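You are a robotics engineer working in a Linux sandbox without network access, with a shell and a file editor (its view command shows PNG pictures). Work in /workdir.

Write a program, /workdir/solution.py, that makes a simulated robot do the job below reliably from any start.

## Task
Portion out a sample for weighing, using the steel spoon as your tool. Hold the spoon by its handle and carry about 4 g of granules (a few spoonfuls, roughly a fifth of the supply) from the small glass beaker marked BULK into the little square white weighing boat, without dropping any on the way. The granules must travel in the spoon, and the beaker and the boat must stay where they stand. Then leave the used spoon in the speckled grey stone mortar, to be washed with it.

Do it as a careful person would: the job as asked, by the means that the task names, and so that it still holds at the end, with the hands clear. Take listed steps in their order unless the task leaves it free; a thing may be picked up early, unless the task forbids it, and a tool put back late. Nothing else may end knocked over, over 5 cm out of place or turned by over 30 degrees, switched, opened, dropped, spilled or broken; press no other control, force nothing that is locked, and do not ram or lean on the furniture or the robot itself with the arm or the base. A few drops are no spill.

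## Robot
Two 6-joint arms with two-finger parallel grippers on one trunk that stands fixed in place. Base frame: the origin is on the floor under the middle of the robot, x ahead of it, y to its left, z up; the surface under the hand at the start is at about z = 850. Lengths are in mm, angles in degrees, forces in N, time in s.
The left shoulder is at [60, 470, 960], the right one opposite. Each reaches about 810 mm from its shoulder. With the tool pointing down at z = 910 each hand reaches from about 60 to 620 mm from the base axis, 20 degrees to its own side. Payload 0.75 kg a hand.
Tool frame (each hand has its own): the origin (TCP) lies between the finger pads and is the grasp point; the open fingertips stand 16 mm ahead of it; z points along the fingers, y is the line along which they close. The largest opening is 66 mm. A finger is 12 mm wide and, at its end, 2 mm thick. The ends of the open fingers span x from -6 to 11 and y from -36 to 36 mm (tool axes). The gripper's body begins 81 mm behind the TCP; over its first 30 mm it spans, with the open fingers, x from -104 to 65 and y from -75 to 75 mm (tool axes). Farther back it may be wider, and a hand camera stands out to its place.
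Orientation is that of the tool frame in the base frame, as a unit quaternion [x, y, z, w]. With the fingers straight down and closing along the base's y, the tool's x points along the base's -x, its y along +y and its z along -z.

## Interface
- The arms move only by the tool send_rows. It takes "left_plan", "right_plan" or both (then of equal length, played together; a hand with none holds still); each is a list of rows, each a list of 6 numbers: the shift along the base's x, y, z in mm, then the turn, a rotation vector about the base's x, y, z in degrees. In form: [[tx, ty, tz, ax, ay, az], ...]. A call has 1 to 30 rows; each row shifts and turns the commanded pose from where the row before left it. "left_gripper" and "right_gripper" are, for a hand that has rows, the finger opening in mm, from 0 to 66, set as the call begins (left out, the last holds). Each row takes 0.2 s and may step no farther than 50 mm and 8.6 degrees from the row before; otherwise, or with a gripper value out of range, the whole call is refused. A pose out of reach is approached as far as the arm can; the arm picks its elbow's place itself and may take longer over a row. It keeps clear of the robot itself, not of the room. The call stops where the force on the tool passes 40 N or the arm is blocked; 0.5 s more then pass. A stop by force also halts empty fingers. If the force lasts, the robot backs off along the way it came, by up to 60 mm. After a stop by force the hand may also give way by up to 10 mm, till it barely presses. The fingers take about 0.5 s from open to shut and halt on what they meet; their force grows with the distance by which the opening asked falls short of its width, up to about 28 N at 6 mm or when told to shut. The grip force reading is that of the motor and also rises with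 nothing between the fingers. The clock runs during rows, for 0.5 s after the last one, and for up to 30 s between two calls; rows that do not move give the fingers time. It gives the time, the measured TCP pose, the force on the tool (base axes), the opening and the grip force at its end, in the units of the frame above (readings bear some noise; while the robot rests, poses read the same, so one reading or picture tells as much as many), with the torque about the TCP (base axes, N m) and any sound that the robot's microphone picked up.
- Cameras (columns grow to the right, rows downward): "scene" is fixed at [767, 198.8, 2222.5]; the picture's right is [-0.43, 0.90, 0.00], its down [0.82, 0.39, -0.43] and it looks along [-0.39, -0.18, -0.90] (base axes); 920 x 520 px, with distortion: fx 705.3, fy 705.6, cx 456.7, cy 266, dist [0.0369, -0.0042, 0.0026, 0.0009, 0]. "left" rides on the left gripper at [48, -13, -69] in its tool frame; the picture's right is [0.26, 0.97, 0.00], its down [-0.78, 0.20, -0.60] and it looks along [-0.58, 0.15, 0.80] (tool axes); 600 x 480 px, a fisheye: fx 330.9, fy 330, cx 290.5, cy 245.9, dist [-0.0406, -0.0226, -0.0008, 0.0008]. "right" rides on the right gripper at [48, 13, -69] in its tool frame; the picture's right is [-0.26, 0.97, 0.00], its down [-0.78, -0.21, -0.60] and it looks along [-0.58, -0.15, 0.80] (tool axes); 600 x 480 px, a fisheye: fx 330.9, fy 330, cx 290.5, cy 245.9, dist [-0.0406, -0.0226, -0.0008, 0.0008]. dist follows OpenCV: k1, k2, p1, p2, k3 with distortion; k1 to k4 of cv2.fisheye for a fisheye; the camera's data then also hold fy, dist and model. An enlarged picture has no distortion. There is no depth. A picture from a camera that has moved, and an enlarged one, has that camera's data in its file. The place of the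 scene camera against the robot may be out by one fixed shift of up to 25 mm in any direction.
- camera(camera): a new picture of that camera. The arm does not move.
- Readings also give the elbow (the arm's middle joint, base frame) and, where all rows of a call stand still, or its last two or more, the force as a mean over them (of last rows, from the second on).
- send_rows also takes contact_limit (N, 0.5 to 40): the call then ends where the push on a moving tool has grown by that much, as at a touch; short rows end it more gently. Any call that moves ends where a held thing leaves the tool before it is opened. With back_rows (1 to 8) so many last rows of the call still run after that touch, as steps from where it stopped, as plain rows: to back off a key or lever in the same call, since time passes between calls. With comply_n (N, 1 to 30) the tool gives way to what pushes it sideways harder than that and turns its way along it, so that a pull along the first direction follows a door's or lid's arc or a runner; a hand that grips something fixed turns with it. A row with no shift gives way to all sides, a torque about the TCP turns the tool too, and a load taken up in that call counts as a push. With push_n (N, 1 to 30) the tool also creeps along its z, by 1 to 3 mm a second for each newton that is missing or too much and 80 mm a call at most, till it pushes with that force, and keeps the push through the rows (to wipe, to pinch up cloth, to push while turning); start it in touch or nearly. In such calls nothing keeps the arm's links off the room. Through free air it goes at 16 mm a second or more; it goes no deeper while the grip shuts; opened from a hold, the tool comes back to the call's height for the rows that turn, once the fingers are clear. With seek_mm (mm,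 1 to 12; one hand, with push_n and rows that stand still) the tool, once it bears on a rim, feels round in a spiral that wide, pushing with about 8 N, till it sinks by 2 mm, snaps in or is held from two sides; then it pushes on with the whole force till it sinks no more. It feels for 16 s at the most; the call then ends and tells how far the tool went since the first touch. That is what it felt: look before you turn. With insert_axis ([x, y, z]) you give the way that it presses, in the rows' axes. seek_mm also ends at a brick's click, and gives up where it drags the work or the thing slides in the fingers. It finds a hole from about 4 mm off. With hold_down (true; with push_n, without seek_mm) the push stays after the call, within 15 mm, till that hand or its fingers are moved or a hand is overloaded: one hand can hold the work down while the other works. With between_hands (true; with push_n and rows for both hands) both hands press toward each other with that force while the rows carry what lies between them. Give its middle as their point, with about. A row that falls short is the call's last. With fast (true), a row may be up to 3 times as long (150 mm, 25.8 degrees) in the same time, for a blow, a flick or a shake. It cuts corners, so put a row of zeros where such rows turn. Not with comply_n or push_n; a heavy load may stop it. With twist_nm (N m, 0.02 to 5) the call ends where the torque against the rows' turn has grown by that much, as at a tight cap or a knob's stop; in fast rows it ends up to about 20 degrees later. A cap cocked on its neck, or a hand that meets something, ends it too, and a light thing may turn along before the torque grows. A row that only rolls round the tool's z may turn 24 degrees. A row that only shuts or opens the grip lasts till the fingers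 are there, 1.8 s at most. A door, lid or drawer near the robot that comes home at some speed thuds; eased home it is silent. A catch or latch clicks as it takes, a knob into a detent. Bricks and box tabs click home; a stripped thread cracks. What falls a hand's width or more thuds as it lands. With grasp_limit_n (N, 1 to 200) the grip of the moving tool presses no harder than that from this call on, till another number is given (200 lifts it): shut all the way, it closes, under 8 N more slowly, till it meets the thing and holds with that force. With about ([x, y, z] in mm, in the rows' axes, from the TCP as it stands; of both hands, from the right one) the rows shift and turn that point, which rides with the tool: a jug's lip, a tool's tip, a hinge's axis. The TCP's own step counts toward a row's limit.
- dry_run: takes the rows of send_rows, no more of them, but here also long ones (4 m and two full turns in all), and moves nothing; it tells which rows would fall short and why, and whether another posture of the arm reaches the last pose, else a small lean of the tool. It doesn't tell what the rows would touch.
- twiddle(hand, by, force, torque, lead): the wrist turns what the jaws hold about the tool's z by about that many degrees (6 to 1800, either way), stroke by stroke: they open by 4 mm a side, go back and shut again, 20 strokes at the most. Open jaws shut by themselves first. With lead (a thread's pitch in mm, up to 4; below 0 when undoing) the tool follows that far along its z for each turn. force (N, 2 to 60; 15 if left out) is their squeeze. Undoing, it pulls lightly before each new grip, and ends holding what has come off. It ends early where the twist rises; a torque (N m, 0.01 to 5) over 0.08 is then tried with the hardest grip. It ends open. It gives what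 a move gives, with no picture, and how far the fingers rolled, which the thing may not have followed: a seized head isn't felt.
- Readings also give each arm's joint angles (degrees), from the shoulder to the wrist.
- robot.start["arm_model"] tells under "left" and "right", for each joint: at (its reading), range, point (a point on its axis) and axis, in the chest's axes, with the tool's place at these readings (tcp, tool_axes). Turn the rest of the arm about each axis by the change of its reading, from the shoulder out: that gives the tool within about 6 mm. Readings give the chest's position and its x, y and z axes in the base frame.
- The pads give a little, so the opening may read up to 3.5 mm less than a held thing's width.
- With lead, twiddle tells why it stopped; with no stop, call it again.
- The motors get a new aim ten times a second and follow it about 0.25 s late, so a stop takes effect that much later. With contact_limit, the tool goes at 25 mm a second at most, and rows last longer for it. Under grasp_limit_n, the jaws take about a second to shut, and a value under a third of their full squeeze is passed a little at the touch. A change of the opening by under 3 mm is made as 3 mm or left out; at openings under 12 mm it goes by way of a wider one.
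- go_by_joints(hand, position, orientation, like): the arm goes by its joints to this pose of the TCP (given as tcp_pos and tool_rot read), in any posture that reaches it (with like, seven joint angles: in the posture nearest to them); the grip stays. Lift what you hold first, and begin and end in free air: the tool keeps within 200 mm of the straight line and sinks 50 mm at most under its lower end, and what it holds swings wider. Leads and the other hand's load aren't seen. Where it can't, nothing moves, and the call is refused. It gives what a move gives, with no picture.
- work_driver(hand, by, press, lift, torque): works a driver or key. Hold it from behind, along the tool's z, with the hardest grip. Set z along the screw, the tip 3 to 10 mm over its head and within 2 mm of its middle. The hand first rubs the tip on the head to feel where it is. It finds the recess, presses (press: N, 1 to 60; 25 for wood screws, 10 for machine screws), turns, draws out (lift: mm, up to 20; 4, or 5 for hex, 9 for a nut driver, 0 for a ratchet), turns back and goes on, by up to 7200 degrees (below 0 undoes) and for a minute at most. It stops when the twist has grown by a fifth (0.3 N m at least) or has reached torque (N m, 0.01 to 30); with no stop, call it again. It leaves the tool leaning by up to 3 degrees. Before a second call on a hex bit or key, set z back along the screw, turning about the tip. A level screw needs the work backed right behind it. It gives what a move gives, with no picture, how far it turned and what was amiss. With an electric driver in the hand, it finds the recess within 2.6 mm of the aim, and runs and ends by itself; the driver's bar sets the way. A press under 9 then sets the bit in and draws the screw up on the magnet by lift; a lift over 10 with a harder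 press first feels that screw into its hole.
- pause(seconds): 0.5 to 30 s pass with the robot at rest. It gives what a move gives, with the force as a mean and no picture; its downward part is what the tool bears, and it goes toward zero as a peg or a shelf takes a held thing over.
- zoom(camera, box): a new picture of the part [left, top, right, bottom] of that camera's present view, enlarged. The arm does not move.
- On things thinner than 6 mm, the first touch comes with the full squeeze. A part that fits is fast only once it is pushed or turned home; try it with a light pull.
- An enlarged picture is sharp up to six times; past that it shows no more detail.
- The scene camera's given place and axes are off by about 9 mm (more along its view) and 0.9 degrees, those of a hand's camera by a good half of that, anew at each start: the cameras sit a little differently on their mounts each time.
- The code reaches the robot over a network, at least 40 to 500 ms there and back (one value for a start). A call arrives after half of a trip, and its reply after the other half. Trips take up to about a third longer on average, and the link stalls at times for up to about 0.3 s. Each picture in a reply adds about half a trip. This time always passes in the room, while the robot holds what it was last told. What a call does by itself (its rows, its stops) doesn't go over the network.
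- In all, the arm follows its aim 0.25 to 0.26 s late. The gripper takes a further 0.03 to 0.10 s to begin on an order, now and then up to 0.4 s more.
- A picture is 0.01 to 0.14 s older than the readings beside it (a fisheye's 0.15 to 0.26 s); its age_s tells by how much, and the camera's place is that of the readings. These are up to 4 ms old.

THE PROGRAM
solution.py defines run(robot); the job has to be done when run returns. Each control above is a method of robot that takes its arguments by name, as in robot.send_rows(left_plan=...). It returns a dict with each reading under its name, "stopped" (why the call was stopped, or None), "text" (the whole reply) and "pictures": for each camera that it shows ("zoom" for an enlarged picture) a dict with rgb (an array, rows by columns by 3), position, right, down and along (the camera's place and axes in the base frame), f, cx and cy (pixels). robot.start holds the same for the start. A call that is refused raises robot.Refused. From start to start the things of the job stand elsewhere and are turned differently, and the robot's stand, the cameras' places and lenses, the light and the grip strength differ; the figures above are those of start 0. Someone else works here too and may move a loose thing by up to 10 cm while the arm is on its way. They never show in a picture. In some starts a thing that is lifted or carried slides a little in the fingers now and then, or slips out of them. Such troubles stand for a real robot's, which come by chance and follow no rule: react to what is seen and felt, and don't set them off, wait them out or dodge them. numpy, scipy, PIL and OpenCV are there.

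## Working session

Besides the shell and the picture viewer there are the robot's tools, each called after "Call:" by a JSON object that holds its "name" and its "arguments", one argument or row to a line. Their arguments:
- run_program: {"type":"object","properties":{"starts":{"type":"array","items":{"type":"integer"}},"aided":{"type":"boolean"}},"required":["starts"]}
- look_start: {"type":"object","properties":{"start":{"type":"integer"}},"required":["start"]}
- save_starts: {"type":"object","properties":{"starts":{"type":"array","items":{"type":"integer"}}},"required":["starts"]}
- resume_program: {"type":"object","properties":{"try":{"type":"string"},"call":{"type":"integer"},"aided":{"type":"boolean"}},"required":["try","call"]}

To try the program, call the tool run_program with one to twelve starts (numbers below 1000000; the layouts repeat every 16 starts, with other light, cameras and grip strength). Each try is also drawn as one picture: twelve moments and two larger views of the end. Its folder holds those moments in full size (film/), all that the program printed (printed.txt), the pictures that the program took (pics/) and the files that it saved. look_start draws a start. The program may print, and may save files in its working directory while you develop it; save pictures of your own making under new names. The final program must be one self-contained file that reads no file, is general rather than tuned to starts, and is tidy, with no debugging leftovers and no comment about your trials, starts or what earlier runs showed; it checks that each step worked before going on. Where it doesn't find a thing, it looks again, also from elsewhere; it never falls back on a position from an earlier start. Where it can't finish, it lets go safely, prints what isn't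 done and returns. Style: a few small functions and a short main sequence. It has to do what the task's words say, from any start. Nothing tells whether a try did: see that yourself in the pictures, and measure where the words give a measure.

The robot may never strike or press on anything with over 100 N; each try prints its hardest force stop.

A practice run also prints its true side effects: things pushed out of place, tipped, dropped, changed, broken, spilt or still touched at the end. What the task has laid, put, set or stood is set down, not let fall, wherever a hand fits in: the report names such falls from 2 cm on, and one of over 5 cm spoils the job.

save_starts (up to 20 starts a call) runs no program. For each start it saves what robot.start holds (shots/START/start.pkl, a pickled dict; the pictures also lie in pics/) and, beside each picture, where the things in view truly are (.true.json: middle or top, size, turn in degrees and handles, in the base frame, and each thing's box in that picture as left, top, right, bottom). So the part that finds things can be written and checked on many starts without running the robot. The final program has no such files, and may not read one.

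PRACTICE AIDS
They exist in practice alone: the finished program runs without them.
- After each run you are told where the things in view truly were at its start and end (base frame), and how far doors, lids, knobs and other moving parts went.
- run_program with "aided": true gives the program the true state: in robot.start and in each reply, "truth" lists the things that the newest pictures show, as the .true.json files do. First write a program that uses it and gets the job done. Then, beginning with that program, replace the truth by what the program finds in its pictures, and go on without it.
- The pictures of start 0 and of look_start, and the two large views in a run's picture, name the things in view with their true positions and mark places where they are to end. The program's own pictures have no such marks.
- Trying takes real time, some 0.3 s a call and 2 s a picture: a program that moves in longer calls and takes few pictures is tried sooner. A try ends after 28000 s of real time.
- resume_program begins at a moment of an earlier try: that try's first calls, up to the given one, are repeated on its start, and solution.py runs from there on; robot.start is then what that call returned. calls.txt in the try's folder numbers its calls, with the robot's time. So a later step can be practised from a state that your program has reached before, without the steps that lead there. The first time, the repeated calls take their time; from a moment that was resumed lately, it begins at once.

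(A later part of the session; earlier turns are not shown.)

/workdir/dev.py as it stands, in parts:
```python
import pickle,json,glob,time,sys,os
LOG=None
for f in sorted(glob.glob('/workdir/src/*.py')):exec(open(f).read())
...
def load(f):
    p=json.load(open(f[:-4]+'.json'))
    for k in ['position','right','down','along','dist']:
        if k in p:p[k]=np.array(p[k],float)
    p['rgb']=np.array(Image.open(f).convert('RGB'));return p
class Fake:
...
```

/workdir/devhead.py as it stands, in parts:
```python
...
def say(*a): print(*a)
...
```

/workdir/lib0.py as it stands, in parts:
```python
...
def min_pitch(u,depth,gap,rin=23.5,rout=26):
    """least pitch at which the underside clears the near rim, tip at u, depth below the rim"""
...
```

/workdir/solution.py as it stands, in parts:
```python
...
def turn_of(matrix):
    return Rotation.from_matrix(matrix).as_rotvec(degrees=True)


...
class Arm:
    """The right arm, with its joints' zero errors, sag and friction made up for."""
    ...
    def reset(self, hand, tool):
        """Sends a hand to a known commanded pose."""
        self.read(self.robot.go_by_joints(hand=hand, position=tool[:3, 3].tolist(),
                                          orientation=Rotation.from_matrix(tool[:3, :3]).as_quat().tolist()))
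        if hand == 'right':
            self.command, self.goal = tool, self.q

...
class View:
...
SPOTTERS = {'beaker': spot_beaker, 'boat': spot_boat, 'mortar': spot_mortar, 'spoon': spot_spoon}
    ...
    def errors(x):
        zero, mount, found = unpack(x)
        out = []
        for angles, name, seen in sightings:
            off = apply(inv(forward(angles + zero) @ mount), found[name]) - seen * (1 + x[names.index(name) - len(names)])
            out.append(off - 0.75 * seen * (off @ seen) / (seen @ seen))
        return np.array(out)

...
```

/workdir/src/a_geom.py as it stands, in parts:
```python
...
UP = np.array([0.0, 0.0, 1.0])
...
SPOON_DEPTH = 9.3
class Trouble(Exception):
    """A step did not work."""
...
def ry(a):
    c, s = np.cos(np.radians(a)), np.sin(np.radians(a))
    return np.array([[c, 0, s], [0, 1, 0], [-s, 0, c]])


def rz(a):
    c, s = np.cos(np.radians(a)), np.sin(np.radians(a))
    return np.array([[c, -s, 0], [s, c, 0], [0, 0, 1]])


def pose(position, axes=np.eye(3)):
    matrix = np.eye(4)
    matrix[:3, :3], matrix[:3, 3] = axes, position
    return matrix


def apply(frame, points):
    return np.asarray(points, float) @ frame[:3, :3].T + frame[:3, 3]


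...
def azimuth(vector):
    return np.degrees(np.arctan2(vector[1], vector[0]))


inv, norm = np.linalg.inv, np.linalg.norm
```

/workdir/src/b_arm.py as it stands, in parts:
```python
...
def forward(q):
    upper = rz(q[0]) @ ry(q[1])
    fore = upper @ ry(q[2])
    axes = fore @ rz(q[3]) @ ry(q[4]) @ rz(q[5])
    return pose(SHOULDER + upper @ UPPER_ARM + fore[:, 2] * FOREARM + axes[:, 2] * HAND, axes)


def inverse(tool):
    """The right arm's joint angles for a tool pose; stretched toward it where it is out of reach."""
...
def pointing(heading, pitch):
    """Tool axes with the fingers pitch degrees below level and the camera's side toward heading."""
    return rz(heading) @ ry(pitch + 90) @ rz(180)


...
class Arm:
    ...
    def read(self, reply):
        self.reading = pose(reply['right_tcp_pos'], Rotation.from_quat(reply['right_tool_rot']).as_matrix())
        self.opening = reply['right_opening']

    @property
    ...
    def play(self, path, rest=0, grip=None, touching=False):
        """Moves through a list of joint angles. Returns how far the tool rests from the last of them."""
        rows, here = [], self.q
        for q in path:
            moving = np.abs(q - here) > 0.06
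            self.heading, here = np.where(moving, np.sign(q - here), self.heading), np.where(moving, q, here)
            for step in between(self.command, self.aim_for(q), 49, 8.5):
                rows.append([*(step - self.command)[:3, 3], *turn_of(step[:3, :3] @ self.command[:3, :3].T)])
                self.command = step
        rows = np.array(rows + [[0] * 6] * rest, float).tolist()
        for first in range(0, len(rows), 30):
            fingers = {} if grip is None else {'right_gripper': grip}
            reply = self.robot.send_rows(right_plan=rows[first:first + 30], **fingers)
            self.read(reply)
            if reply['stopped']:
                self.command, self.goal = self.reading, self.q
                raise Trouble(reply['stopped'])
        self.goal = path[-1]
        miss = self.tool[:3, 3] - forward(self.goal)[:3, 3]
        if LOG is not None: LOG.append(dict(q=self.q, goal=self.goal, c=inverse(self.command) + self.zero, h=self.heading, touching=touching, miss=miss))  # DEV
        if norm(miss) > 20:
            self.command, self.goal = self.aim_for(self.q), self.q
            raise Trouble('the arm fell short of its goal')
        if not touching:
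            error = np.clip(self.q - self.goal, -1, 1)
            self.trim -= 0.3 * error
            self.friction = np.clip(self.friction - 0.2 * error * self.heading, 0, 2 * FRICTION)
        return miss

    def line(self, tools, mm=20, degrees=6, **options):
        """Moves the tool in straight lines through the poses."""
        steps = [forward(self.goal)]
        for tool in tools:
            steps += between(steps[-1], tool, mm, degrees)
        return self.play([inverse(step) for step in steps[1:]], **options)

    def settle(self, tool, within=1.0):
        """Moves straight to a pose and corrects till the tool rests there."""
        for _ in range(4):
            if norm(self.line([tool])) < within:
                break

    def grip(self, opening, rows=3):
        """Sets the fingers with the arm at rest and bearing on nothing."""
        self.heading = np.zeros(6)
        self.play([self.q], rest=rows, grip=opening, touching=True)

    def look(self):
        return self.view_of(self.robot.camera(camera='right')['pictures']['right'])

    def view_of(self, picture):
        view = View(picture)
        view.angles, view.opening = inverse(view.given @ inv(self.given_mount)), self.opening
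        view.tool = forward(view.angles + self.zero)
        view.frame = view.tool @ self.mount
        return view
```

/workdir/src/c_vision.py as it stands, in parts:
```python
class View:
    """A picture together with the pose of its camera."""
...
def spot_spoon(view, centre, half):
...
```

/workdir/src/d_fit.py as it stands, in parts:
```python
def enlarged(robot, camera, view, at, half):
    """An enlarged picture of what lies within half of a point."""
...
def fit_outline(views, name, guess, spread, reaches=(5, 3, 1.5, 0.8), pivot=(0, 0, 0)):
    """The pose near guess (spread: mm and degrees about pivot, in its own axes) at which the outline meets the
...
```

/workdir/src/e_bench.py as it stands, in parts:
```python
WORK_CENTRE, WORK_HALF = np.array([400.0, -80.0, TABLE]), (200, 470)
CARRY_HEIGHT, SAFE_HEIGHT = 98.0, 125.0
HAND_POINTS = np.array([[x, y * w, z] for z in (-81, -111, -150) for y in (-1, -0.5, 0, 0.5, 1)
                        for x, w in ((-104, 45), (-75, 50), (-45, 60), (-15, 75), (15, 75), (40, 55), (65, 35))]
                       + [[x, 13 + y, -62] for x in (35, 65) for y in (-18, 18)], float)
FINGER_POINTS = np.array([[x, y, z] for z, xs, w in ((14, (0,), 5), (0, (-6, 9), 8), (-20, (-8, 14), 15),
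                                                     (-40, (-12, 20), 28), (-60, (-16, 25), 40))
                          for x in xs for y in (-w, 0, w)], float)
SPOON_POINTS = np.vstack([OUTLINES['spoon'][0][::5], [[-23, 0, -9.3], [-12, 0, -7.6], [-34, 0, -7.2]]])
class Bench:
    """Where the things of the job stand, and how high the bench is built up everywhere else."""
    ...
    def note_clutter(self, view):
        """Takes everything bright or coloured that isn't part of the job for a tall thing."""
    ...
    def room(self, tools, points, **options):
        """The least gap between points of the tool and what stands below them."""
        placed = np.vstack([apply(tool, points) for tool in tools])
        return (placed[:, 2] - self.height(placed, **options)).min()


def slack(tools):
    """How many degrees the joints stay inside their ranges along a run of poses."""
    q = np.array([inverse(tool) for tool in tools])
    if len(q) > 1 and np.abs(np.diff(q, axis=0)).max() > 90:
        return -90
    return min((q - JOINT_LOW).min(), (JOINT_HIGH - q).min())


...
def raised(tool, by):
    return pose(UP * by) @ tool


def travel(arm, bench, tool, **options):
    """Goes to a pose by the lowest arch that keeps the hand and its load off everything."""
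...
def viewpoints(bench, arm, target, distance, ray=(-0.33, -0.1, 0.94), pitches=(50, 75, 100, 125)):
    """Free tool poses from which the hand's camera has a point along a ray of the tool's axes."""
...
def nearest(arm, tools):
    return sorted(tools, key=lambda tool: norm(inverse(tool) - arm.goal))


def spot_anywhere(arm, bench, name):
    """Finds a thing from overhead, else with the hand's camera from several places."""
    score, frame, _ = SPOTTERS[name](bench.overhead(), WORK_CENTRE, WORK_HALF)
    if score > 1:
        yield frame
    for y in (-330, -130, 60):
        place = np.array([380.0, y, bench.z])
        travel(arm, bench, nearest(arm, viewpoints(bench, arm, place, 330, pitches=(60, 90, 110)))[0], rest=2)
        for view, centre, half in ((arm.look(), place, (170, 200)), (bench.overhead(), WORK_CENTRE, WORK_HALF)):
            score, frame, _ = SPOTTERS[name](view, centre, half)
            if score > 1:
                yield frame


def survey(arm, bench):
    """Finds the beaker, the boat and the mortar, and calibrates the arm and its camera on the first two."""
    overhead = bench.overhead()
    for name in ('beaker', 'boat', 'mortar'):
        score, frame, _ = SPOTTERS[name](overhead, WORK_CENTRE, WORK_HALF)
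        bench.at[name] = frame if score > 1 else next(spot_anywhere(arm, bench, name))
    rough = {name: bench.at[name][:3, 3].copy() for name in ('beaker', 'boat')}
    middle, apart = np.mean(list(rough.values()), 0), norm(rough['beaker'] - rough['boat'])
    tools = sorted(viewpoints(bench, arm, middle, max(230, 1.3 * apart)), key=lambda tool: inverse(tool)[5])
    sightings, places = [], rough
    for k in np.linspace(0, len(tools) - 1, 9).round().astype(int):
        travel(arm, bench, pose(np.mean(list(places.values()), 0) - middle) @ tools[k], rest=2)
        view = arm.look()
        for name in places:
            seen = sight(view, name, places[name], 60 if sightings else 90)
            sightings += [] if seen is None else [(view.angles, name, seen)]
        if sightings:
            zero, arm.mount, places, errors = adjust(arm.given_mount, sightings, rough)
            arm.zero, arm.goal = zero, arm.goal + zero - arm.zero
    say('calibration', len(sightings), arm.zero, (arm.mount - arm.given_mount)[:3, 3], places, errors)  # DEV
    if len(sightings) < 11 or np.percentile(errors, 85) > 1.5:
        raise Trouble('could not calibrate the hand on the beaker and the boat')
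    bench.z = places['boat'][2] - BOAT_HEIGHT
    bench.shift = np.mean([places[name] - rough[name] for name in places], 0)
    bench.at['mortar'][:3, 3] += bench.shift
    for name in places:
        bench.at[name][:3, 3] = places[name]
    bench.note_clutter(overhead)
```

View /workdir/v/a.png

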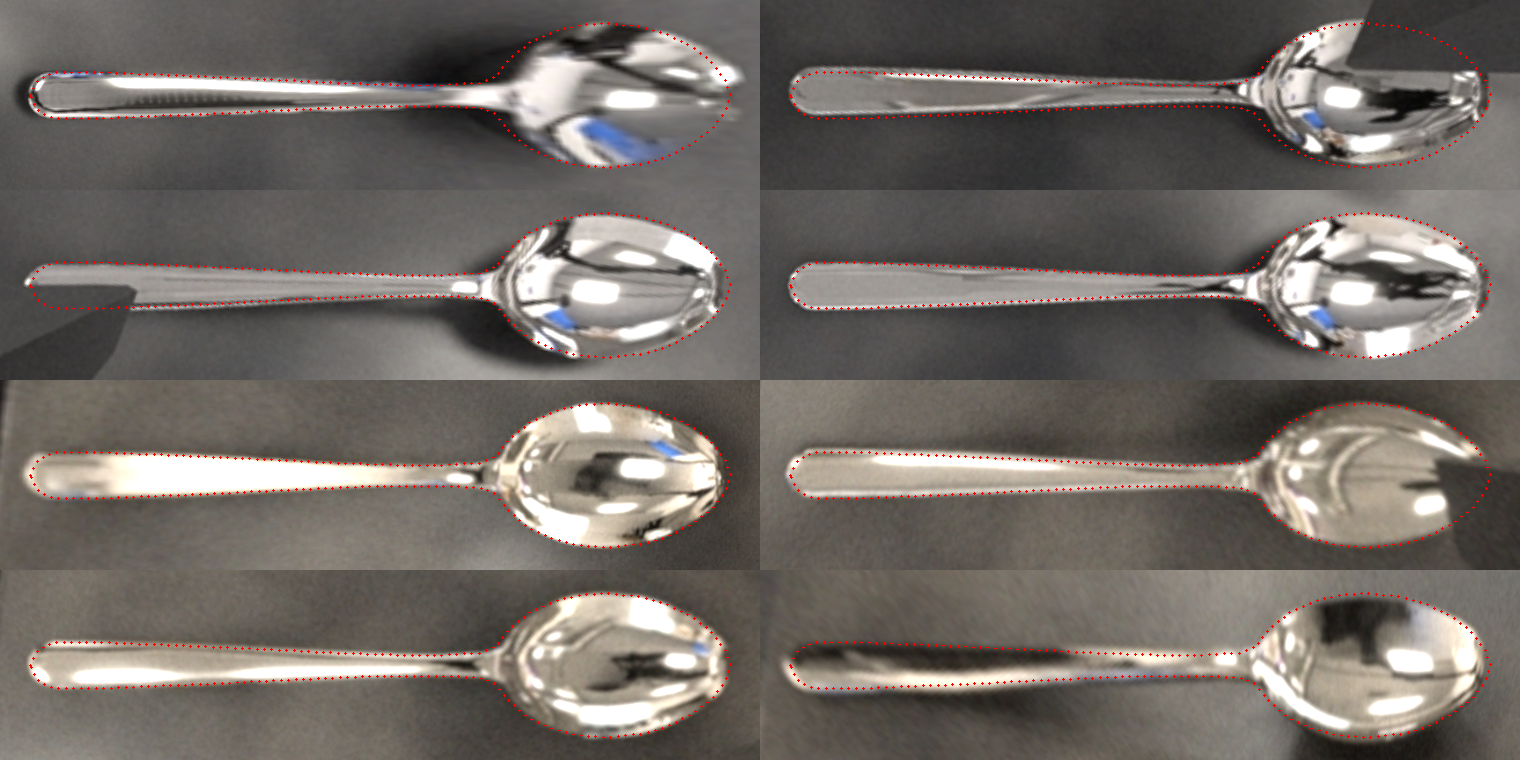

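```bash
cd /workdir; cat > src/f_spoon.py <<'EOF'


MIDDLE, PINCH = np.array([-70.0, 0, 0]), np.array([-92.0, 0, -3.3])
WORK_PITCH = 54


def grasp_of(spoon, pitch, heading=0):
    """The tool pose that takes the lying spoon by the edges of its handle."""
    axes = pointing(heading, pitch)
    return spoon @ pose(PINCH - 10 * axes[:, 2], axes)


def can_grasp(bench, tool):
    way = [raised(tool, by) for by in (0, 30, 60, 90)]
    return (slack(way) > 0 and bench.room(way, HAND_POINTS, margin=8) > 5
            and bench.room(way, FINGER_POINTS * [1, 1.3, 1], margin=8) > -6)


def lying_spoon(arm, bench, near, half):
    """The pose of the spoon on the bench, as the hand's camera shows it; None where it isn't seen."""
    view = arm.look()
    guess = spot_spoon(view, near, half)[1]
    guess[2, 3] = bench.z + SPOON_DEPTH
    view = arm.close_up(view, apply(guess, MIDDLE), 85)
    fits = [fit_outline([view], 'spoon', start, [6, 6, 0.15, 12, 0.1, 5], (8, 5, 3, 1.5, 0.8), MIDDLE - UP * 9)
            for start in (guess, guess @ pose(2 * MIDDLE, rz(180)))]
    spoon, share = max(fits, key=lambda fit: fit[1])
    say('lying', apply(spoon, MIDDLE), angles(spoon), round(share, 2), true_spoon())  # DEV
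    return spoon if share > 0.62 else None


def find_spoon(arm, bench):
    for guess in spot_anywhere(arm, bench, 'spoon'):
        middle = apply(guess, MIDDLE)
        travel(arm, bench, nearest(arm, viewpoints(bench, arm, middle, 180, pitches=(55, 70)))[0], rest=2, grip=66)
        spoon = lying_spoon(arm, bench, middle, 50)
        if spoon is not None:
            return spoon
    raise Trouble('the spoon was not found on the bench')


def measure_hold(arm):
    """Measures how the spoon sits in the fingers; arm.hold becomes None where it isn't there."""
    view = arm.look()
    view = arm.close_up(view, apply(view.tool @ arm.hold, [-45, 0, 0]), 55)
    fits = []
    for slide, dip in ((0, 0), (-7, 0), (7, 0), (0, 7), (0, -7), (0, 16), (14, 0), (-14, 0)):
        guess = view.tool @ arm.hold @ pose(PINCH + [slide, 0, 0], ry(dip)) @ pose(-PINCH)
        fits.append(fit_outline([view], 'spoon', guess, [5, 1, 0.6, 10, 4, 2], pivot=PINCH))
        if fits[-1][1] > 0.85:
            break
    spoon, share = max(fits, key=lambda fit: fit[1])
    say('held', len(fits), round(share, 2), 'open', arm.opening, 'pinch', apply(inv(view.tool) @ spoon, PINCH), angles(pose([0, 0, 0], pointing(0, WORK_PITCH)) @ inv(view.tool) @ spoon), 'mid', apply(spoon, MIDDLE - 2.3 * UP), angles(spoon), true_spoon())  # DEV
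    KEEP.append(('held', view.lens, view.tool, view.frame, view.opening, spoon))  # DEV
    arm.hold = inv(view.tool) @ spoon if share > 0.55 else None


def take(arm, bench, spoon, pitch, heading):
    """Takes the lying spoon and lifts it. Returns whether it came along."""
    travel(arm, bench, raised(grasp_of(spoon, pitch, heading), 60), rest=2, grip=40)
    spoon = lying_spoon(arm, bench, apply(spoon, MIDDLE), 12)
    if spoon is None or not can_grasp(bench, grasp_of(spoon, pitch, heading)):
        return False
    tool = grasp_of(spoon, pitch, heading)
    arm.line([raised(tool, 25)], grip=24)
    arm.settle(raised(tool, 10))
    for depth in (2, -1, -3, -5):
        if arm.line([raised(tool, depth)], mm=3, touching=True)[2] > 1.5 and depth < 0:
            break
    say('touch', depth, (arm.tool - tool)[:3, 3])  # DEV
    arm.grip(0, rows=4)
    hold = inv(arm.tool) @ spoon
    say('shut', arm.opening, (arm.tool - tool)[:3, 3], true_spoon())  # DEV
    if arm.opening < 4.5:
        arm.grip(30)
        arm.line([raised(tool, 60)])
        return False
    arm.hold = hold
    arm.line([raised(tool, 15)], mm=5, touching=True)
    arm.line([raised(tool, 60)], rest=2)
    measure_hold(arm)
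    return arm.hold is not None
EOF
python3 - <<'EOF'
import re
s=open('/workdir/src/b_arm.py').read()
s=s.replace('''    def view_of(self, picture):''','''    def close_up(self, view, at, half):
        return self.view_of(enlarged(self.robot, 'right', view, at, half))

    def view_of(self, picture):''')
open('/workdir/src/b_arm.py','w').write(s)
EOF
cat > t.py <<'EOF'
exec(open('dev.py').read())
def layout(n):
    T=json.load(open(f'shots/{n}/pics/000_scene.true.json'))['things']
    g=lambda k:[t for t in T if k in t['name']][0]
    b=Bench(None)
    for name,h in (('beaker',72.5),('boat',16),('mortar',90)):b.at[name]=pose([*g(name)['centre'][:2],850+h],rz(g(name)['yaw']))
    b.note_clutter(View(Fake(n).start['pictures']['scene']))
    sp=g('spoon');S=pose([*sp['centre'][:2],859.3],rz(sp['yaw']))@pose([70,0,0])
    return b,S
for n in range(16):
    b,S=layout(n);t=grasp_of(S,54);way=[raised(t,by) for by in (0,30,60,90)]
    print(n,apply(S,MIDDLE)[:2],round(azimuth(S[:3,0])),inverse(t).round(),round(slack(way)),round(b.room(way,HAND_POINTS,margin=8)),round(b.room(way,FINGER_POINTS*[1,1.3,1],margin=8)),[(p,h) for p in (54,62,75,90) for h in (0,180) if can_grasp(b,grasp_of(S,p,h))])
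EOF
python3 t.py; sed -n '/^def layout/,/return b,S/p' t.py >> dev.py
```

```text
0 [ 358. -390.] 176 [ 9. 29. 94.  8. 92. 11.] 16 18 3 [(54, 0), (62, 0), (75, 0), (90, 0)]
1 [ 345. -227.] -76 [ 57.  31.  92. -26.  84. -38.] 24 18 3 [(54, 0), (54, 180), (62, 0), (62, 180), (75, 0), (75, 180), (90, 0), (90, 180)]
2 [ 407. -250.] -123 [ 39.  47.  61. -11. 106. -18.] 2 18 3 [(54, 0), (54, 180), (62, 0), (62, 180), (75, 0), (75, 180), (90, 0), (90, 180)]
3 [ 282. -270.] 113 [ 13.   6. 133.  44.  57.  50.] 27 3 3 [(54, 180), (62, 0), (62, 180), (75, 0), (75, 180), (90, 0), (90, 180)]
4 [ 353. -270.] -111 [ 44.  35.  85. -14.  94. -21.] 14 -54 3 [(54, 180), (62, 180), (75, 180), (90, 0), (90, 180)]
5 [ 394. -388.] -53 [ 39.  10. 127. -46.  55. -57.] 33 18 3 [(54, 0), (62, 0), (62, 180), (75, 0), (75, 180), (90, 0), (90, 180)]
6 [ 323. -188.] -88 [ 59.  38.  79. -19.  94. -29.] 14 2 3 [(54, 180), (62, 0), (62, 180), (75, 0), (75, 180), (90, 0), (90, 180)]
7 [ 278. -333.] -6 [ 64. -13. 156. -59.  40. -62.] 4 -32 3 [(54, 180), (62, 180), (75, 0), (75, 180), (90, 0), (90, 180)]
8 [ 341. -200.] 107 [ 22.  15. 119.  47.  53.  63.] 41 18 3 [(54, 0), (54, 180), (62, 0), (62, 180), (75, 0), (75, 180), (90, 0), (90, 180)]
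9 [ 476. -339.] 146 [ 5. 46. 64. 22. 99. 37.] 10 -74 3 [(54, 180), (62, 180), (75, 180), (90, 180)]
10 [ 373. -271.] 117 [ 10.  20. 111.  38.  66.  52.] 42 18 3 [(54, 0), (62, 0), (62, 180), (75, 0), (75, 180), (90, 0), (90, 180)]
11 [ 365. -379.] -18 [ 39.  -5. 148. -64.  33. -69.] 12 -7 3 [(54, 180), (62, 0), (62, 180), (75, 0), (75, 180), (90, 0), (90, 180)]
12 [ 381. -347.] 167 [11. 33. 88. 14. 93. 21.] 15 18 3 [(54, 0), (62, 0), (75, 0), (90, 0), (90, 180)]
13 [ 314. -372.] -4 [ 45. -16. 159. -68.  29. -72.] 1 -32 3 [(54, 180), (62, 180), (75, 0), (75, 180), (90, 0), (90, 180)]
14 [ 391. -313.] 135 [ 7. 28. 98. 28. 80. 41.] 28 -74 3 [(54, 180), (62, 180), (75, 180), (90, 0), (90, 180)]
15 [ 351. -250.] -100 [ 49.  35.  85. -18.  92. -27.] 16 -54 3 [(54, 180), (62, 180), (75, 180), (90, 0), (90, 180)]
```

```bash
cd /workdir; python3 - <<'EOF'
s=open('/workdir/src/f_spoon.py').read()
s=s.replace('''WORK_PITCH = 54
''','''WORK_PITCH = 54
GRASPS = [(WORK_PITCH, 0), (70, 0), (90, 0), (90, 180), (70, 180), (54, 180)]
''')
a=s.index('def take(')
s=s[:a]+'''def lower(arm, tool):
    """Lowers the hand to a pose, and a little further, till it rests on the bench."""
    arm.settle(raised(tool, 10))
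    for depth in (2, -1, -3, -5):
        if arm.line([raised(tool, depth)], mm=3, touching=True)[2] > 1.5 and depth < 0:
            break
    say('touch', depth, (arm.tool - tool)[:3, 3])  # DEV


def take(arm, bench, spoon, grasp):
    """Takes the lying spoon and lifts it; arm.hold stays None where it doesn't come along."""
    travel(arm, bench, raised(grasp_of(spoon, *grasp), 60), rest=2, grip=66)
    spoon = lying_spoon(arm, bench, apply(spoon, MIDDLE), 12)
    if spoon is None or not can_grasp(bench, grasp_of(spoon, *grasp)):
        return
    tool = grasp_of(spoon, *grasp)
    arm.line([raised(tool, 25)], grip=24)
    lower(arm, tool)
    arm.grip(0, rows=4)
    say('shut', grasp, arm.opening, (arm.tool - tool)[:3, 3], true_spoon())  # DEV
    if arm.opening > 4.5:
        arm.hold = inv(arm.tool) @ spoon
    else:
        arm.grip(24)
    arm.line([raised(tool, 15)], mm=5, touching=True)
    arm.line([raised(tool, 60)], rest=2)


def lay_down(arm, bench):
    """Lays the spoon on a free part of the bench, so that the working grasp fits there."""
    spoons = [pose([x, y, bench.z + SPOON_DEPTH], rz(yaw)) @ pose(-MIDDLE)
              for x in range(290, 480, 35) for y in range(-480, -140, 35) for yaw in range(0, 360, 20)]
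    for tool in nearest(arm, [spoon @ inv(arm.hold) for spoon in spoons]):
        spoon = tool @ arm.hold
        working = grasp_of(spoon, WORK_PITCH)
        if (slack([working]) > 15 and slack([tool]) > 5 and can_grasp(bench, tool)
                and bench.room([spoon], SPOON_POINTS, margin=40) > -1
                and bench.room([working], HAND_POINTS, margin=30) > 5):
            travel(arm, bench, raised(tool, 30))
            lower(arm, tool)
            arm.grip(24)
            arm.hold = None
            arm.line([raised(tool, 15)], mm=5, touching=True)
            arm.line([raised(tool, 60)], rest=2, grip=66)
            return spoon
    raise Trouble('found no free place for the spoon')


def sits_well(arm):
    """Whether the spoon is held by its handle's edges, at about the working place and angle."""
    off = inv(grasp_of(np.eye(4), WORK_PITCH) @ arm.hold) if arm.hold is not None else None
    return (off is not None and arm.opening > 4.5 and -14 < (apply(off, PINCH) - PINCH)[0] < 8
            and (np.abs(turn_of(off[:3, :3])) < [8, 12, 6]).all())


def pick_up(arm, bench):
    """Ends with the spoon in the working grasp; moves it first where that grasp doesn't fit."""
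    spoon = None
    for _ in range(10):
        if arm.hold is not None:
            spoon = lay_down(arm, bench)
        if spoon is None:
            spoon = find_spoon(arm, bench)
        grasp = next((grasp for grasp in GRASPS if can_grasp(bench, grasp_of(spoon, *grasp))), None)
        if grasp is None:
            raise Trouble('the spoon lies where the hand has no room')
        take(arm, bench, spoon, grasp)
        spoon = None
        if arm.hold is not None and grasp == GRASPS[0]:
            measure_hold(arm)
            if sits_well(arm):
                return
    raise Trouble('the spoon could not be picked up')
'''
open('/workdir/src/f_spoon.py','w').write(s)
s=open('/workdir/src/e_bench.py').read()
a=s.index('def spot_anywhere');b=s.index('def survey')
s=s[:a]+'''def spot_anywhere(arm, bench, name):
    """Yields likely places of a thing: from overhead, then from the hand's camera at several places."""
    travel(arm, bench, PARKED)
    score, frame, _ = SPOTTERS[name](bench.overhead(), WORK_CENTRE, WORK_HALF)
    if score > 1:
        yield frame
    for y in (-330, -130, 60):
        place = np.array([380.0, y, bench.z])
        travel(arm, bench, nearest(arm, viewpoints(bench, arm, place, 330, pitches=(55, 70, 90)))[0], rest=2)
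        score, frame, _ = SPOTTERS[name](arm.look(), place, (170, 200))
        if score > 1:
            yield frame


'''+s[b:]
s=s.replace('''CARRY_HEIGHT, SAFE_HEIGHT = 98.0, 125.0
''','''PARKED, LEFT_PARKED = pose([250, -560, 1130], pointing(155, 90)), pose([300, 560, 1130], pointing(200, 90))
''')
s=s.replace('''    overhead = bench.overhead()
    for name in ('beaker', 'boat', 'mortar'):''','''    arm.reset('left', LEFT_PARKED)
    arm.reset('right', PARKED)
    overhead = bench.overhead()
    for name in ('beaker', 'boat', 'mortar'):''')
s=s.replace("say('calibration', len(sightings), arm.zero, (arm.mount - arm.given_mount)[:3, 3], places, errors)","say('calibration', len(sightings), arm.zero, (arm.mount - arm.given_mount)[:3, 3], *places.values(), errors.max().round(1))")
open('/workdir/src/e_bench.py','w').write(s)
EOF
cat > devhead.py <<'EOF'
import pickle as _pk, numpy as _np, time as _time
_np.set_printoptions(precision=1, suppress=True, linewidth=200)
LOG = []; KEEP = []; LAST = {}
def say(*a): print(LAST.get('n',0), *a)
def thing(name):
    return LAST.get(name)
def true_spoon():
    t = thing('spoon')
    return '' if t is None else f"| true {[int(c) for c in t['centre']]} {t['yaw']} {t['tilt']}"
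def angles(F):
    return Rotation.from_matrix(F[:3, :3]).as_euler('ZYX', degrees=True)
class Spy:
    def __init__(s, r): s._r = r; s.start = r.start; s.Refused = r.Refused; s._note(r.start)
    def _note(s, out):
        for t in out.get('truth', []):
            for k in ('spoon', 'beaker', 'boat', 'mortar'):
                if k in t['name']: LAST[k] = t
        return out
    def __getattr__(s, k):
        def call(**kw):
            LAST['n'] = LAST.get('n', 0) + 1
            return s._note(getattr(s._r, k)(**kw))
        return call
def dump(**kw): _pk.dump(dict(views=KEEP, log=LOG, **kw), open('log.pkl', 'wb'))
EOF
sed -i 's/^LOG=None/exec(open("\/workdir\/devhead.py").read());LOG=None/' dev.py
cat > exp9.py <<'EOF'
def run(robot):
    robot=Spy(robot);arm=Arm(robot);bench=Bench(robot)
    try:
        survey(arm,bench)
        say('offset',bench.at['beaker'][:3,3]-thing('beaker')['centre']-UP*36.5)
        pick_up(arm,bench)
        T=arm.tool
        for p in (0,30,60):
            t=raised(T,60);t[:3,:3]=T[:3,:3]@ry(-p)
            if slack([t])>0:travel(arm,bench,t,rest=2);measure_hold(arm)
    except Trouble as e: print(e)
    dump(at=bench.at,z=bench.z)
EOF
cat devhead.py src/*.py exp9.py > solution.py
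```

```text
(no output)
```

Call:
{"name": "run_program", "arguments": {
  "starts": [12,7],
  "aided": true
}}

```text
start 12: the program ran to its end; ended at 89 s after 49 calls; force stops 0; side effects: scoop is still touched; picture: runs/021_start12/film.png
truly, at the start (base frame, mm): sampling spoon middle [381.0, -347.0, 857.0], turned 167.0 degrees; beaker middle [331.0, -251.0, 886.0], turned -83.0 degrees; weighing boat middle [379.0, -38.0, 858.0], turned -69.0 degrees; mortar middle [410.0, 92.0, 895.0], turned 1.0 degrees; bench towel middle [371.0, 698.0, 851.0], its own corners [[250.0, 849.0, 852.0], [258.0, 551.0, 852.0], [482.0, 552.0, 851.0], [473.0, 849.0, 851.0]], 100% lying open; granulate jar cap middle [548.0, -500.0, 927.0], turned -96.0 degrees; blister pouch middle [578.0, 520.0, 854.0], turned -96.0 degrees; granulate jar middle [548.0, -500.0, 891.0], turned -96.0 degrees; blister pouch middle [578.0, 630.0, 854.0], turned -91.0 degrees
truly, at the end (base frame, mm): sampling spoon middle [399.0, -351.0, 956.0], turned 162.0 degrees; beaker middle [331.0, -251.0, 886.0], turned -83.0 degrees; weighing boat middle [379.0, -38.0, 858.0], turned -69.0 degrees; mortar middle [410.0, 92.0, 895.0], turned 1.0 degrees; granulate jar cap middle [548.0, -500.0, 927.0], turned -96.0 degrees; granulate jar middle [548.0, -500.0, 891.0], turned -96.0 degrees; test sieve middle [667.0, -400.0, 867.0], turned -90.0 degrees; test sieve middle [667.0, -270.0, 867.0], turned -90.0 degrees; bench towel middle [371.0, 698.0, 851.0], its own corners [[250.0, 849.0, 852.0], [258.0, 551.0, 852.0], [482.0, 552.0, 851.0], [473.0, 849.0, 851.0]], 100% lying open; test sieve middle [667.0, -140.0, 867.0], turned -90.0 degrees; blister pouch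 middle [578.0, 520.0, 854.0], turned -96.0 degrees; blister pouch middle [578.0, 630.0, 854.0], turned -91.0 degrees; release card middle [518.0, -720.0, 851.0], turned -86.0 degrees; blister pouch middle [578.0, 740.0, 854.0], turned -86.0 degrees; rubber stamp middle [668.0, -670.0, 889.0], turned -90.0 degrees
truly, parts that move: prep bench fourth drawer slides from 0 (shut) to 380 (open) mm: 0 at the start, 0 to 0 on the way, 0 at the end
22 calibration 17 [ 0.   0.1 -0.2 -0.4  0.8 -0.6] [ 6.8  7.  -4.4] [ 330.6 -252.5  922. ] [378.1 -39.  865.5] 0.9
22 offset [-0.4 -1.5 -0.5]
28 lying [ 377.9 -348.8  858.8] [167.7   0.   -2.7] 0.9 | true [381, -347, 857] 167.0 0
31 lying [ 377.8 -348.4  858.8] [167.6   0.   -2.4] 0.88 | true [381, -347, 857] 167.0 0
35 touch -1 [-0.  -0.3  1.9]
36 shut (54, 0) 6.0 [-0.2 -1.5  2. ] | true [380, -349, 857] 166.0 2
40 held 1 0.89 open 6.0 pinch [-0.3 -1.4 12.3] [-1.2 -0.6 -1.5] mid [ 377.2 -349.3  914. ] [166.6  -0.7  -3.9] | true [381, -347, 915] 167.0 2
43 held 1 0.89 open 6.0 pinch [-0.2 -1.4 12.4] [-1.1 -0.5 -1.1] mid [ 376.7 -349.5  973.5] [166.7  -0.7  -3.5] | true [381, -348, 975] 167.0 2
46 held 1 0.91 open 6.0 pinch [ 0.1 -1.4 12.4] [-1.  -0.2 -1.5] mid [ 385.9 -350.8  960.3] [165.4  29.8  -4.4] | true [389, -349, 962] 165.0 31
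49 held 1 0.89 open 6.0 pinch [-0.2 -1.5 12.2] [-1.1 -0.5 -0.9] mid [ 397.6 -353.2  954.7] [162.   59.1  -7.1] | true [399, -351, 956] 162.0 60

start 7: the program ran to its end; ended at 118 s after 69 calls; force stops 1, the hardest at 48 N; side effects: none; picture: runs/021_start7/film.png
truly, at the start (base frame, mm): sampling spoon middle [278.0, -333.0, 857.0], turned -6.0 degrees; beaker middle [393.0, -137.0, 886.0], turned -102.0 degrees; weighing boat middle [242.0, -46.0, 858.0], turned -128.0 degrees; mortar middle [261.0, 124.0, 895.0], turned 8.0 degrees; granulate jar cap middle [498.0, -400.0, 927.0], turned -96.0 degrees; granulate jar middle [498.0, -400.0, 891.0], turned -96.0 degrees; blister pouch middle [529.0, 620.0, 854.0], turned -96.0 degrees; blister pouch middle [529.0, 730.0, 854.0], turned -91.0 degrees; release card middle [468.0, -620.0, 851.0], turned -86.0 degrees; bench towel middle [321.0, 798.0, 851.0], its own corners [[200.0, 949.0, 852.0], [209.0, 651.0, 852.0], [432.0, 652.0, 851.0], [424.0, 948.0, 851.0]], 100% lying open; foam stopper middle [718.0, 620.0, 869.0]; test sieve middle [678.0, -353.0, 867.0], turned -90.0 degrees; pestle middle [698.0, 277.0, 869.0], turned -80.0 degrees; rubber stamp middle [618.0, -570.0, 889.0], turned -90.0 degrees
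truly, at the end (base frame, mm): sampling spoon middle [363.0, -412.0, 857.0], turned -40.0 degrees; beaker middle [393.0, -137.0, 886.0], turned -102.0 degrees; weighing boat middle [242.0, -46.0, 858.0], turned -128.0 degrees; mortar middle [261.0, 124.0, 895.0], turned 8.0 degrees; granulate jar middle [498.0, -400.0, 891.0], turned -96.0 degrees; granulate jar cap middle [498.0, -400.0, 927.0], turned -96.0 degrees; release card middle [468.0, -620.0, 851.0], turned -86.0 degrees; prep bench fifth drawer middle [394.0, -600.0, 692.0], slid to 0.0 (shut 0.0, open 380.0); prep bench fourth drawer middle [394.0, -160.0, 692.0], slid to 0.0 (shut 0.0, open 380.0); rubber stamp middle [618.0, -570.0, 889.0], turned -90.0 degrees; test sieve middle [678.0, -353.0, 867.0], turned -90.0 degrees; blister pouch middle [529.0, 620.0, 854.0], turned -96.0 degrees; bench towel middle [321.0, 798.0, 851.0], its own corners [[200.0, 949.0, 852.0], [209.0, 651.0, 852.0], [432.0, 652.0, 851.0], [424.0, 948.0, 851.0]], 100% lying open; test sieve middle [678.0, -223.0, 867.0], turned -90.0 degrees; blister pouch middle [529.0, 730.0, 854.0], turned -91.0 degrees; ink pad middle [658.0, -700.0, 858.0], turned -90.0 degrees
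truly, parts that move: prep bench fourth drawer slides from 0 (shut) to 380 (open) mm: 0 at the start, 0 to 0 on the way, 0 at the end; prep bench fifth drawer slides from 0 (shut) to 380 (open) mm: 0 at the start, 0 to 0 on the way, 0 at the end
22 calibration 17 [ 0.  -0.3  0.2  0.3  1.2 -3.1] [-6.7  0.9  0.6] [ 388.6 -136.9  922.8] [237.4 -46.5 866.3] 1.0
22 offset [-4.4  0.1  0.3]
28 lying [ 275.4 -333.1  859.7] [-6.1  0.  -1.3] 0.91 | true [278, -333, 857] -6.0 0
32 lying [ 274.6 -337.7  859.6] [63.1 -0.  -0.2] 0.21 | true [324, -417, 857] -3.0 13
38 lying [ 322.  -417.   859.4] [ -2.6  -0.3 -13.7] 0.83 | true [324, -417, 857] -3.0 13
42 lying [ 321.5 -417.6  859.6] [-2.6 -0.2 -9.8] 0.67 | true [324, -417, 857] -3.0 13
46 touch -1 [ 0.5 -0.2  2.7]
47 shut (90, 0) 5.8 [0.6 1.1 1.5] | true [324, -417, 858] -2.0 2
55 touch -3 [ 0.4 -0.6 -1.1]
61 lying [ 361.7 -410.3  860. ] [-39.4  -0.1   4.2] 0.66 | true [364, -409, 857] -39.0 5
68 touch -1 [ 0.2 -1.2  1.6]
stopped in row 2 (right hand): the force on the tool passed its limit at 48 N (the readings are from after the stop); the commanded pose is now the measured one
```

```bash
cd /workdir; sed -n '44,48p;52,57p;62,70p' runs/021_start7/calls.txt | cut -c1-260; python3 - <<'EOF'
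exec(open('dev.py').read())
d=pickle.load(open('runs/021_start7/log.pkl','rb'))
for l in d['log'][-8:]:print(l['q'],l['goal']-l['q'],l['c']-l['q'],l['h'],l['miss'])
EOF
```

```text
44 89.5 s send_rows
45 90.7 s send_rows
46 91.7 s send_rows
47 93.3 s send_rows
48 94.5 s send_rows
52 99.9 s send_rows
53 101.1 s send_rows
54 102.1 s send_rows
55 102.9 s send_rows
56 104.3 s send_rows
57 105.7 s send_rows
62 112.3 s send_rows
63 113.1 s send_rows
64 113.8 s send_rows
65 114.7 s send_rows
66 115.4 s send_rows
67 116.6 s send_rows
68 117.6 s send_rows
69 118.4 s send_rows
[ 39.1  -10.67 137.42 -45.14  55.4  -73.53] [ 0.    0.02  0.07  0.32 -0.43 -0.16] [-0.23 -1.62  0.1   0.06 -0.51 -0.54] [ 1. -1.  1. -1. -1.  1.] [ 0.35 -1.36  1.16]
[ 37.92  -7.09 142.73 -51.94  45.22 -63.23] [ 0.25 -0.19  0.18 -0.58 -0.06  0.73] [-0.2   0.16  0.29 -0.66 -0.34  0.27] [-1.  1.  1. -1. -1.  1.] [-0.17 -0.62 -0.87]
[ 37.94  -4.39 143.94 -55.29  42.99 -58.37] [ 0.23 -0.09  0.03 -0.46 -0.1   0.37] [ 0.03  0.15  0.25 -0.81 -0.4   0.21] [ 1.  1.  1. -1. -1.  1.] [-0.66 -1.38 -0.82]
[ 38.37  -4.52 144.16 -55.89  42.91 -57.88] [-0.2   0.04 -0.19  0.14 -0.02 -0.12] [-0.28 -1.64  0.04 -0.45 -0.37 -0.17] [ 1. -1.  1. -1. -1.  1.] [-0.99  0.09 -0.41]
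[ 38.31  -4.61 144.01 -55.4   42.73 -58.41] [-0.13  0.13 -0.04 -0.35  0.17  0.41] [-0.45 -1.53 -0.52 -0.16 -0.2  -0.25] [-1. -1. -1.  1. -1. -1.] [-0.81  1.2  -0.14]
[ 38.27  -4.46 143.98 -56.    43.01 -58.18] [-0.1  -0.02 -0.01  0.25 -0.12  0.17] [-0.48  0.19 -0.51 -0.3   0.01  0.11] [-1.  1. -1. -1.  1.  1.] [ 0.2 -0.   0.3]
[ 38.24  -2.66 144.34 -57.61  42.31 -55.22] [-0.07 -0.24  0.12 -0.04 -0.55 -0.21] [-0.5  -0.05  0.27 -0.46 -0.84 -0.19] [-1.  1.  1. -1. -1.  1.] [-0.16 -1.21 -0.14]
[ 38.32  -2.61 144.57 -58.46  42.12 -54.23] [-0.15  0.33  0.06  0.06 -0.77 -0.21] [-0.59  0.51  0.21 -0.35 -1.06 -0.19] [-1.  1.  1. -1. -1.  1.] [ 0.2  -1.22  2.58]
```

View /workdir/runs/021_start7/film.png

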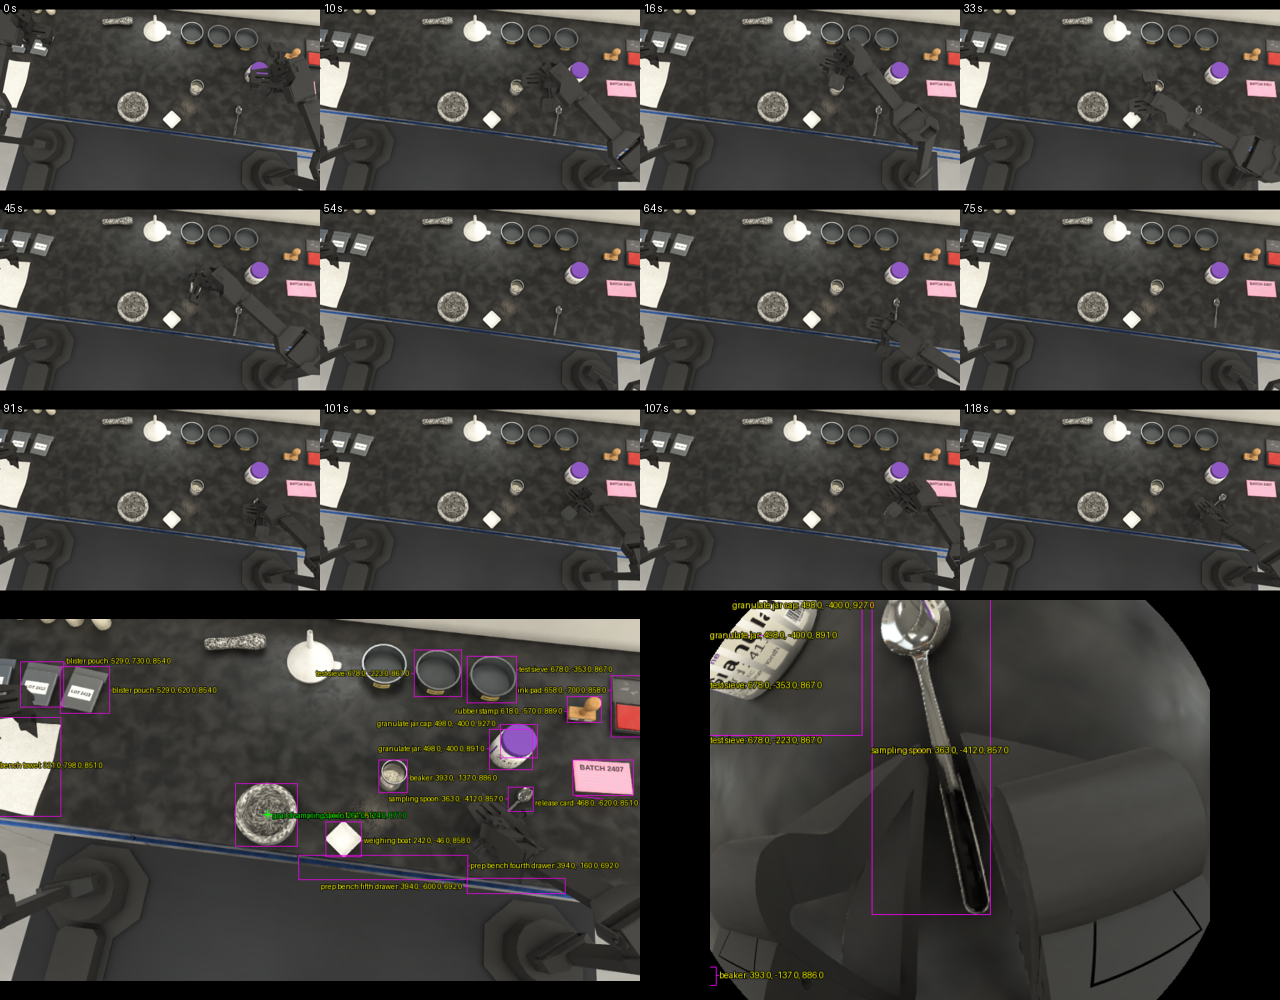

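```bash
cd /workdir; python3 - <<'EOF'
s=open('/workdir/src/f_spoon.py').read()
s=s.replace('PINCH - 10 * axes[:, 2]','PINCH - 12 * axes[:, 2]').replace('share > 0.62','share > 0.52')
s=s.replace('''    arm.settle(raised(tool, 10))
    for depth in (2, -1, -3, -5):
        if arm.line([raised(tool, depth)], mm=3, touching=True)[2] > 1.5 and depth < 0:
            break
    say('touch', depth, (arm.tool - tool)[:3, 3])  # DEV
''','''    arm.settle(raised(tool, 8))
    for height in (3, 1, 0, -1, -2, -3, -4):
        if arm.line([raised(tool, height)], mm=3, touching=True)[2] > 1.1 and height < 1 or arm.stopped:
            break
    say('touch', height, (arm.tool - tool)[:3, 3], arm.stopped, arm.force)  # DEV
''')
open('/workdir/src/f_spoon.py','w').write(s)
s=open('/workdir/src/b_arm.py').read()
s=s.replace('''        self.opening = reply['right_opening']
''','''        self.opening, self.stopped = reply['right_opening'], reply.get('stopped')
        self.force = np.array(reply['right_ft_force'])  # DEV
''')
s=s.replace('''            if reply['stopped']:
                self.command, self.goal = self.reading, self.q
                raise Trouble(reply['stopped'])
''','''            if self.stopped:
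                say('STOP', self.stopped)  # DEV
                self.command, self.goal = self.reading, self.q
                if touching:
                    return self.tool[:3, 3] - forward(path[-1])[:3, 3]
                raise Trouble(self.stopped)
''')
s=s.replace('''        self.heading = np.zeros(6)
        self.play([self.q], rest=rows, grip=opening, touching=True)
''','''        for _ in range(3):
            self.heading = np.zeros(6)
            self.play([self.q], rest=rows, grip=opening, touching=True)
            if not self.stopped:
                break
''')
open('/workdir/src/b_arm.py','w').write(s)
EOF
cat > t.py <<'EOF'
exec(open('dev.py').read())
import lib0
for u in (-4,0,4,10,18.5):
    print(u,[(h,lib0.min_pitch(u,72.5-h,3,rin=24)) for h in (8,10,14,20,28,36,44,52,60,68,76,84,90)])
EOF
python3 t.py
```

```text
-4 [(8, np.float64(76.0)), (10, np.float64(75.5)), (14, np.float64(74.0)), (20, np.float64(73.0)), (28, np.float64(73.0)), (36, np.float64(73.0)), (44, np.float64(73.0)), (52, np.float64(71.5)), (60, np.float64(65.5)), (68, np.float64(50.0)), (76, np.float64(27.5)), (84, np.float64(2.0)), (90, np.float64(0.0))]
0 [(8, np.float64(73.0)), (10, np.float64(72.0)), (14, np.float64(71.0)), (20, np.float64(68.0)), (28, np.float64(65.0)), (36, np.float64(65.0)), (44, np.float64(65.0)), (52, np.float64(63.5)), (60, np.float64(56.5)), (68, np.float64(42.5)), (76, np.float64(23.0)), (84, np.float64(2.0)), (90, np.float64(0.0))]
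4 [(8, np.float64(70.5)), (10, np.float64(69.5)), (14, np.float64(67.5)), (20, np.float64(64.5)), (28, np.float64(60.0)), (36, np.float64(58.0)), (44, np.float64(58.0)), (52, np.float64(55.0)), (60, np.float64(48.5)), (68, np.float64(36.5)), (76, np.float64(20.0)), (84, np.float64(1.5)), (90, np.float64(0.0))]
10 [(8, np.float64(66.5)), (10, np.float64(65.5)), (14, np.float64(63.5)), (20, np.float64(60.0)), (28, np.float64(55.0)), (36, np.float64(50.0)), (44, np.float64(46.5)), (52, np.float64(44.5)), (60, np.float64(38.5)), (68, np.float64(28.5)), (76, np.float64(15.0)), (84, np.float64(0.0)), (90, np.float64(0.0))]
18.5 [(8, np.float64(61.0)), (10, np.float64(60.0)), (14, np.float64(58.0)), (20, np.float64(54.5)), (28, np.float64(49.5)), (36, np.float64(43.5)), (44, np.float64(36.0)), (52, np.float64(30.5)), (60, np.float64(24.0)), (68, np.float64(17.0)), (76, np.float64(5.5)), (84, np.float64(0.0)), (90, np.float64(0.0))]
```

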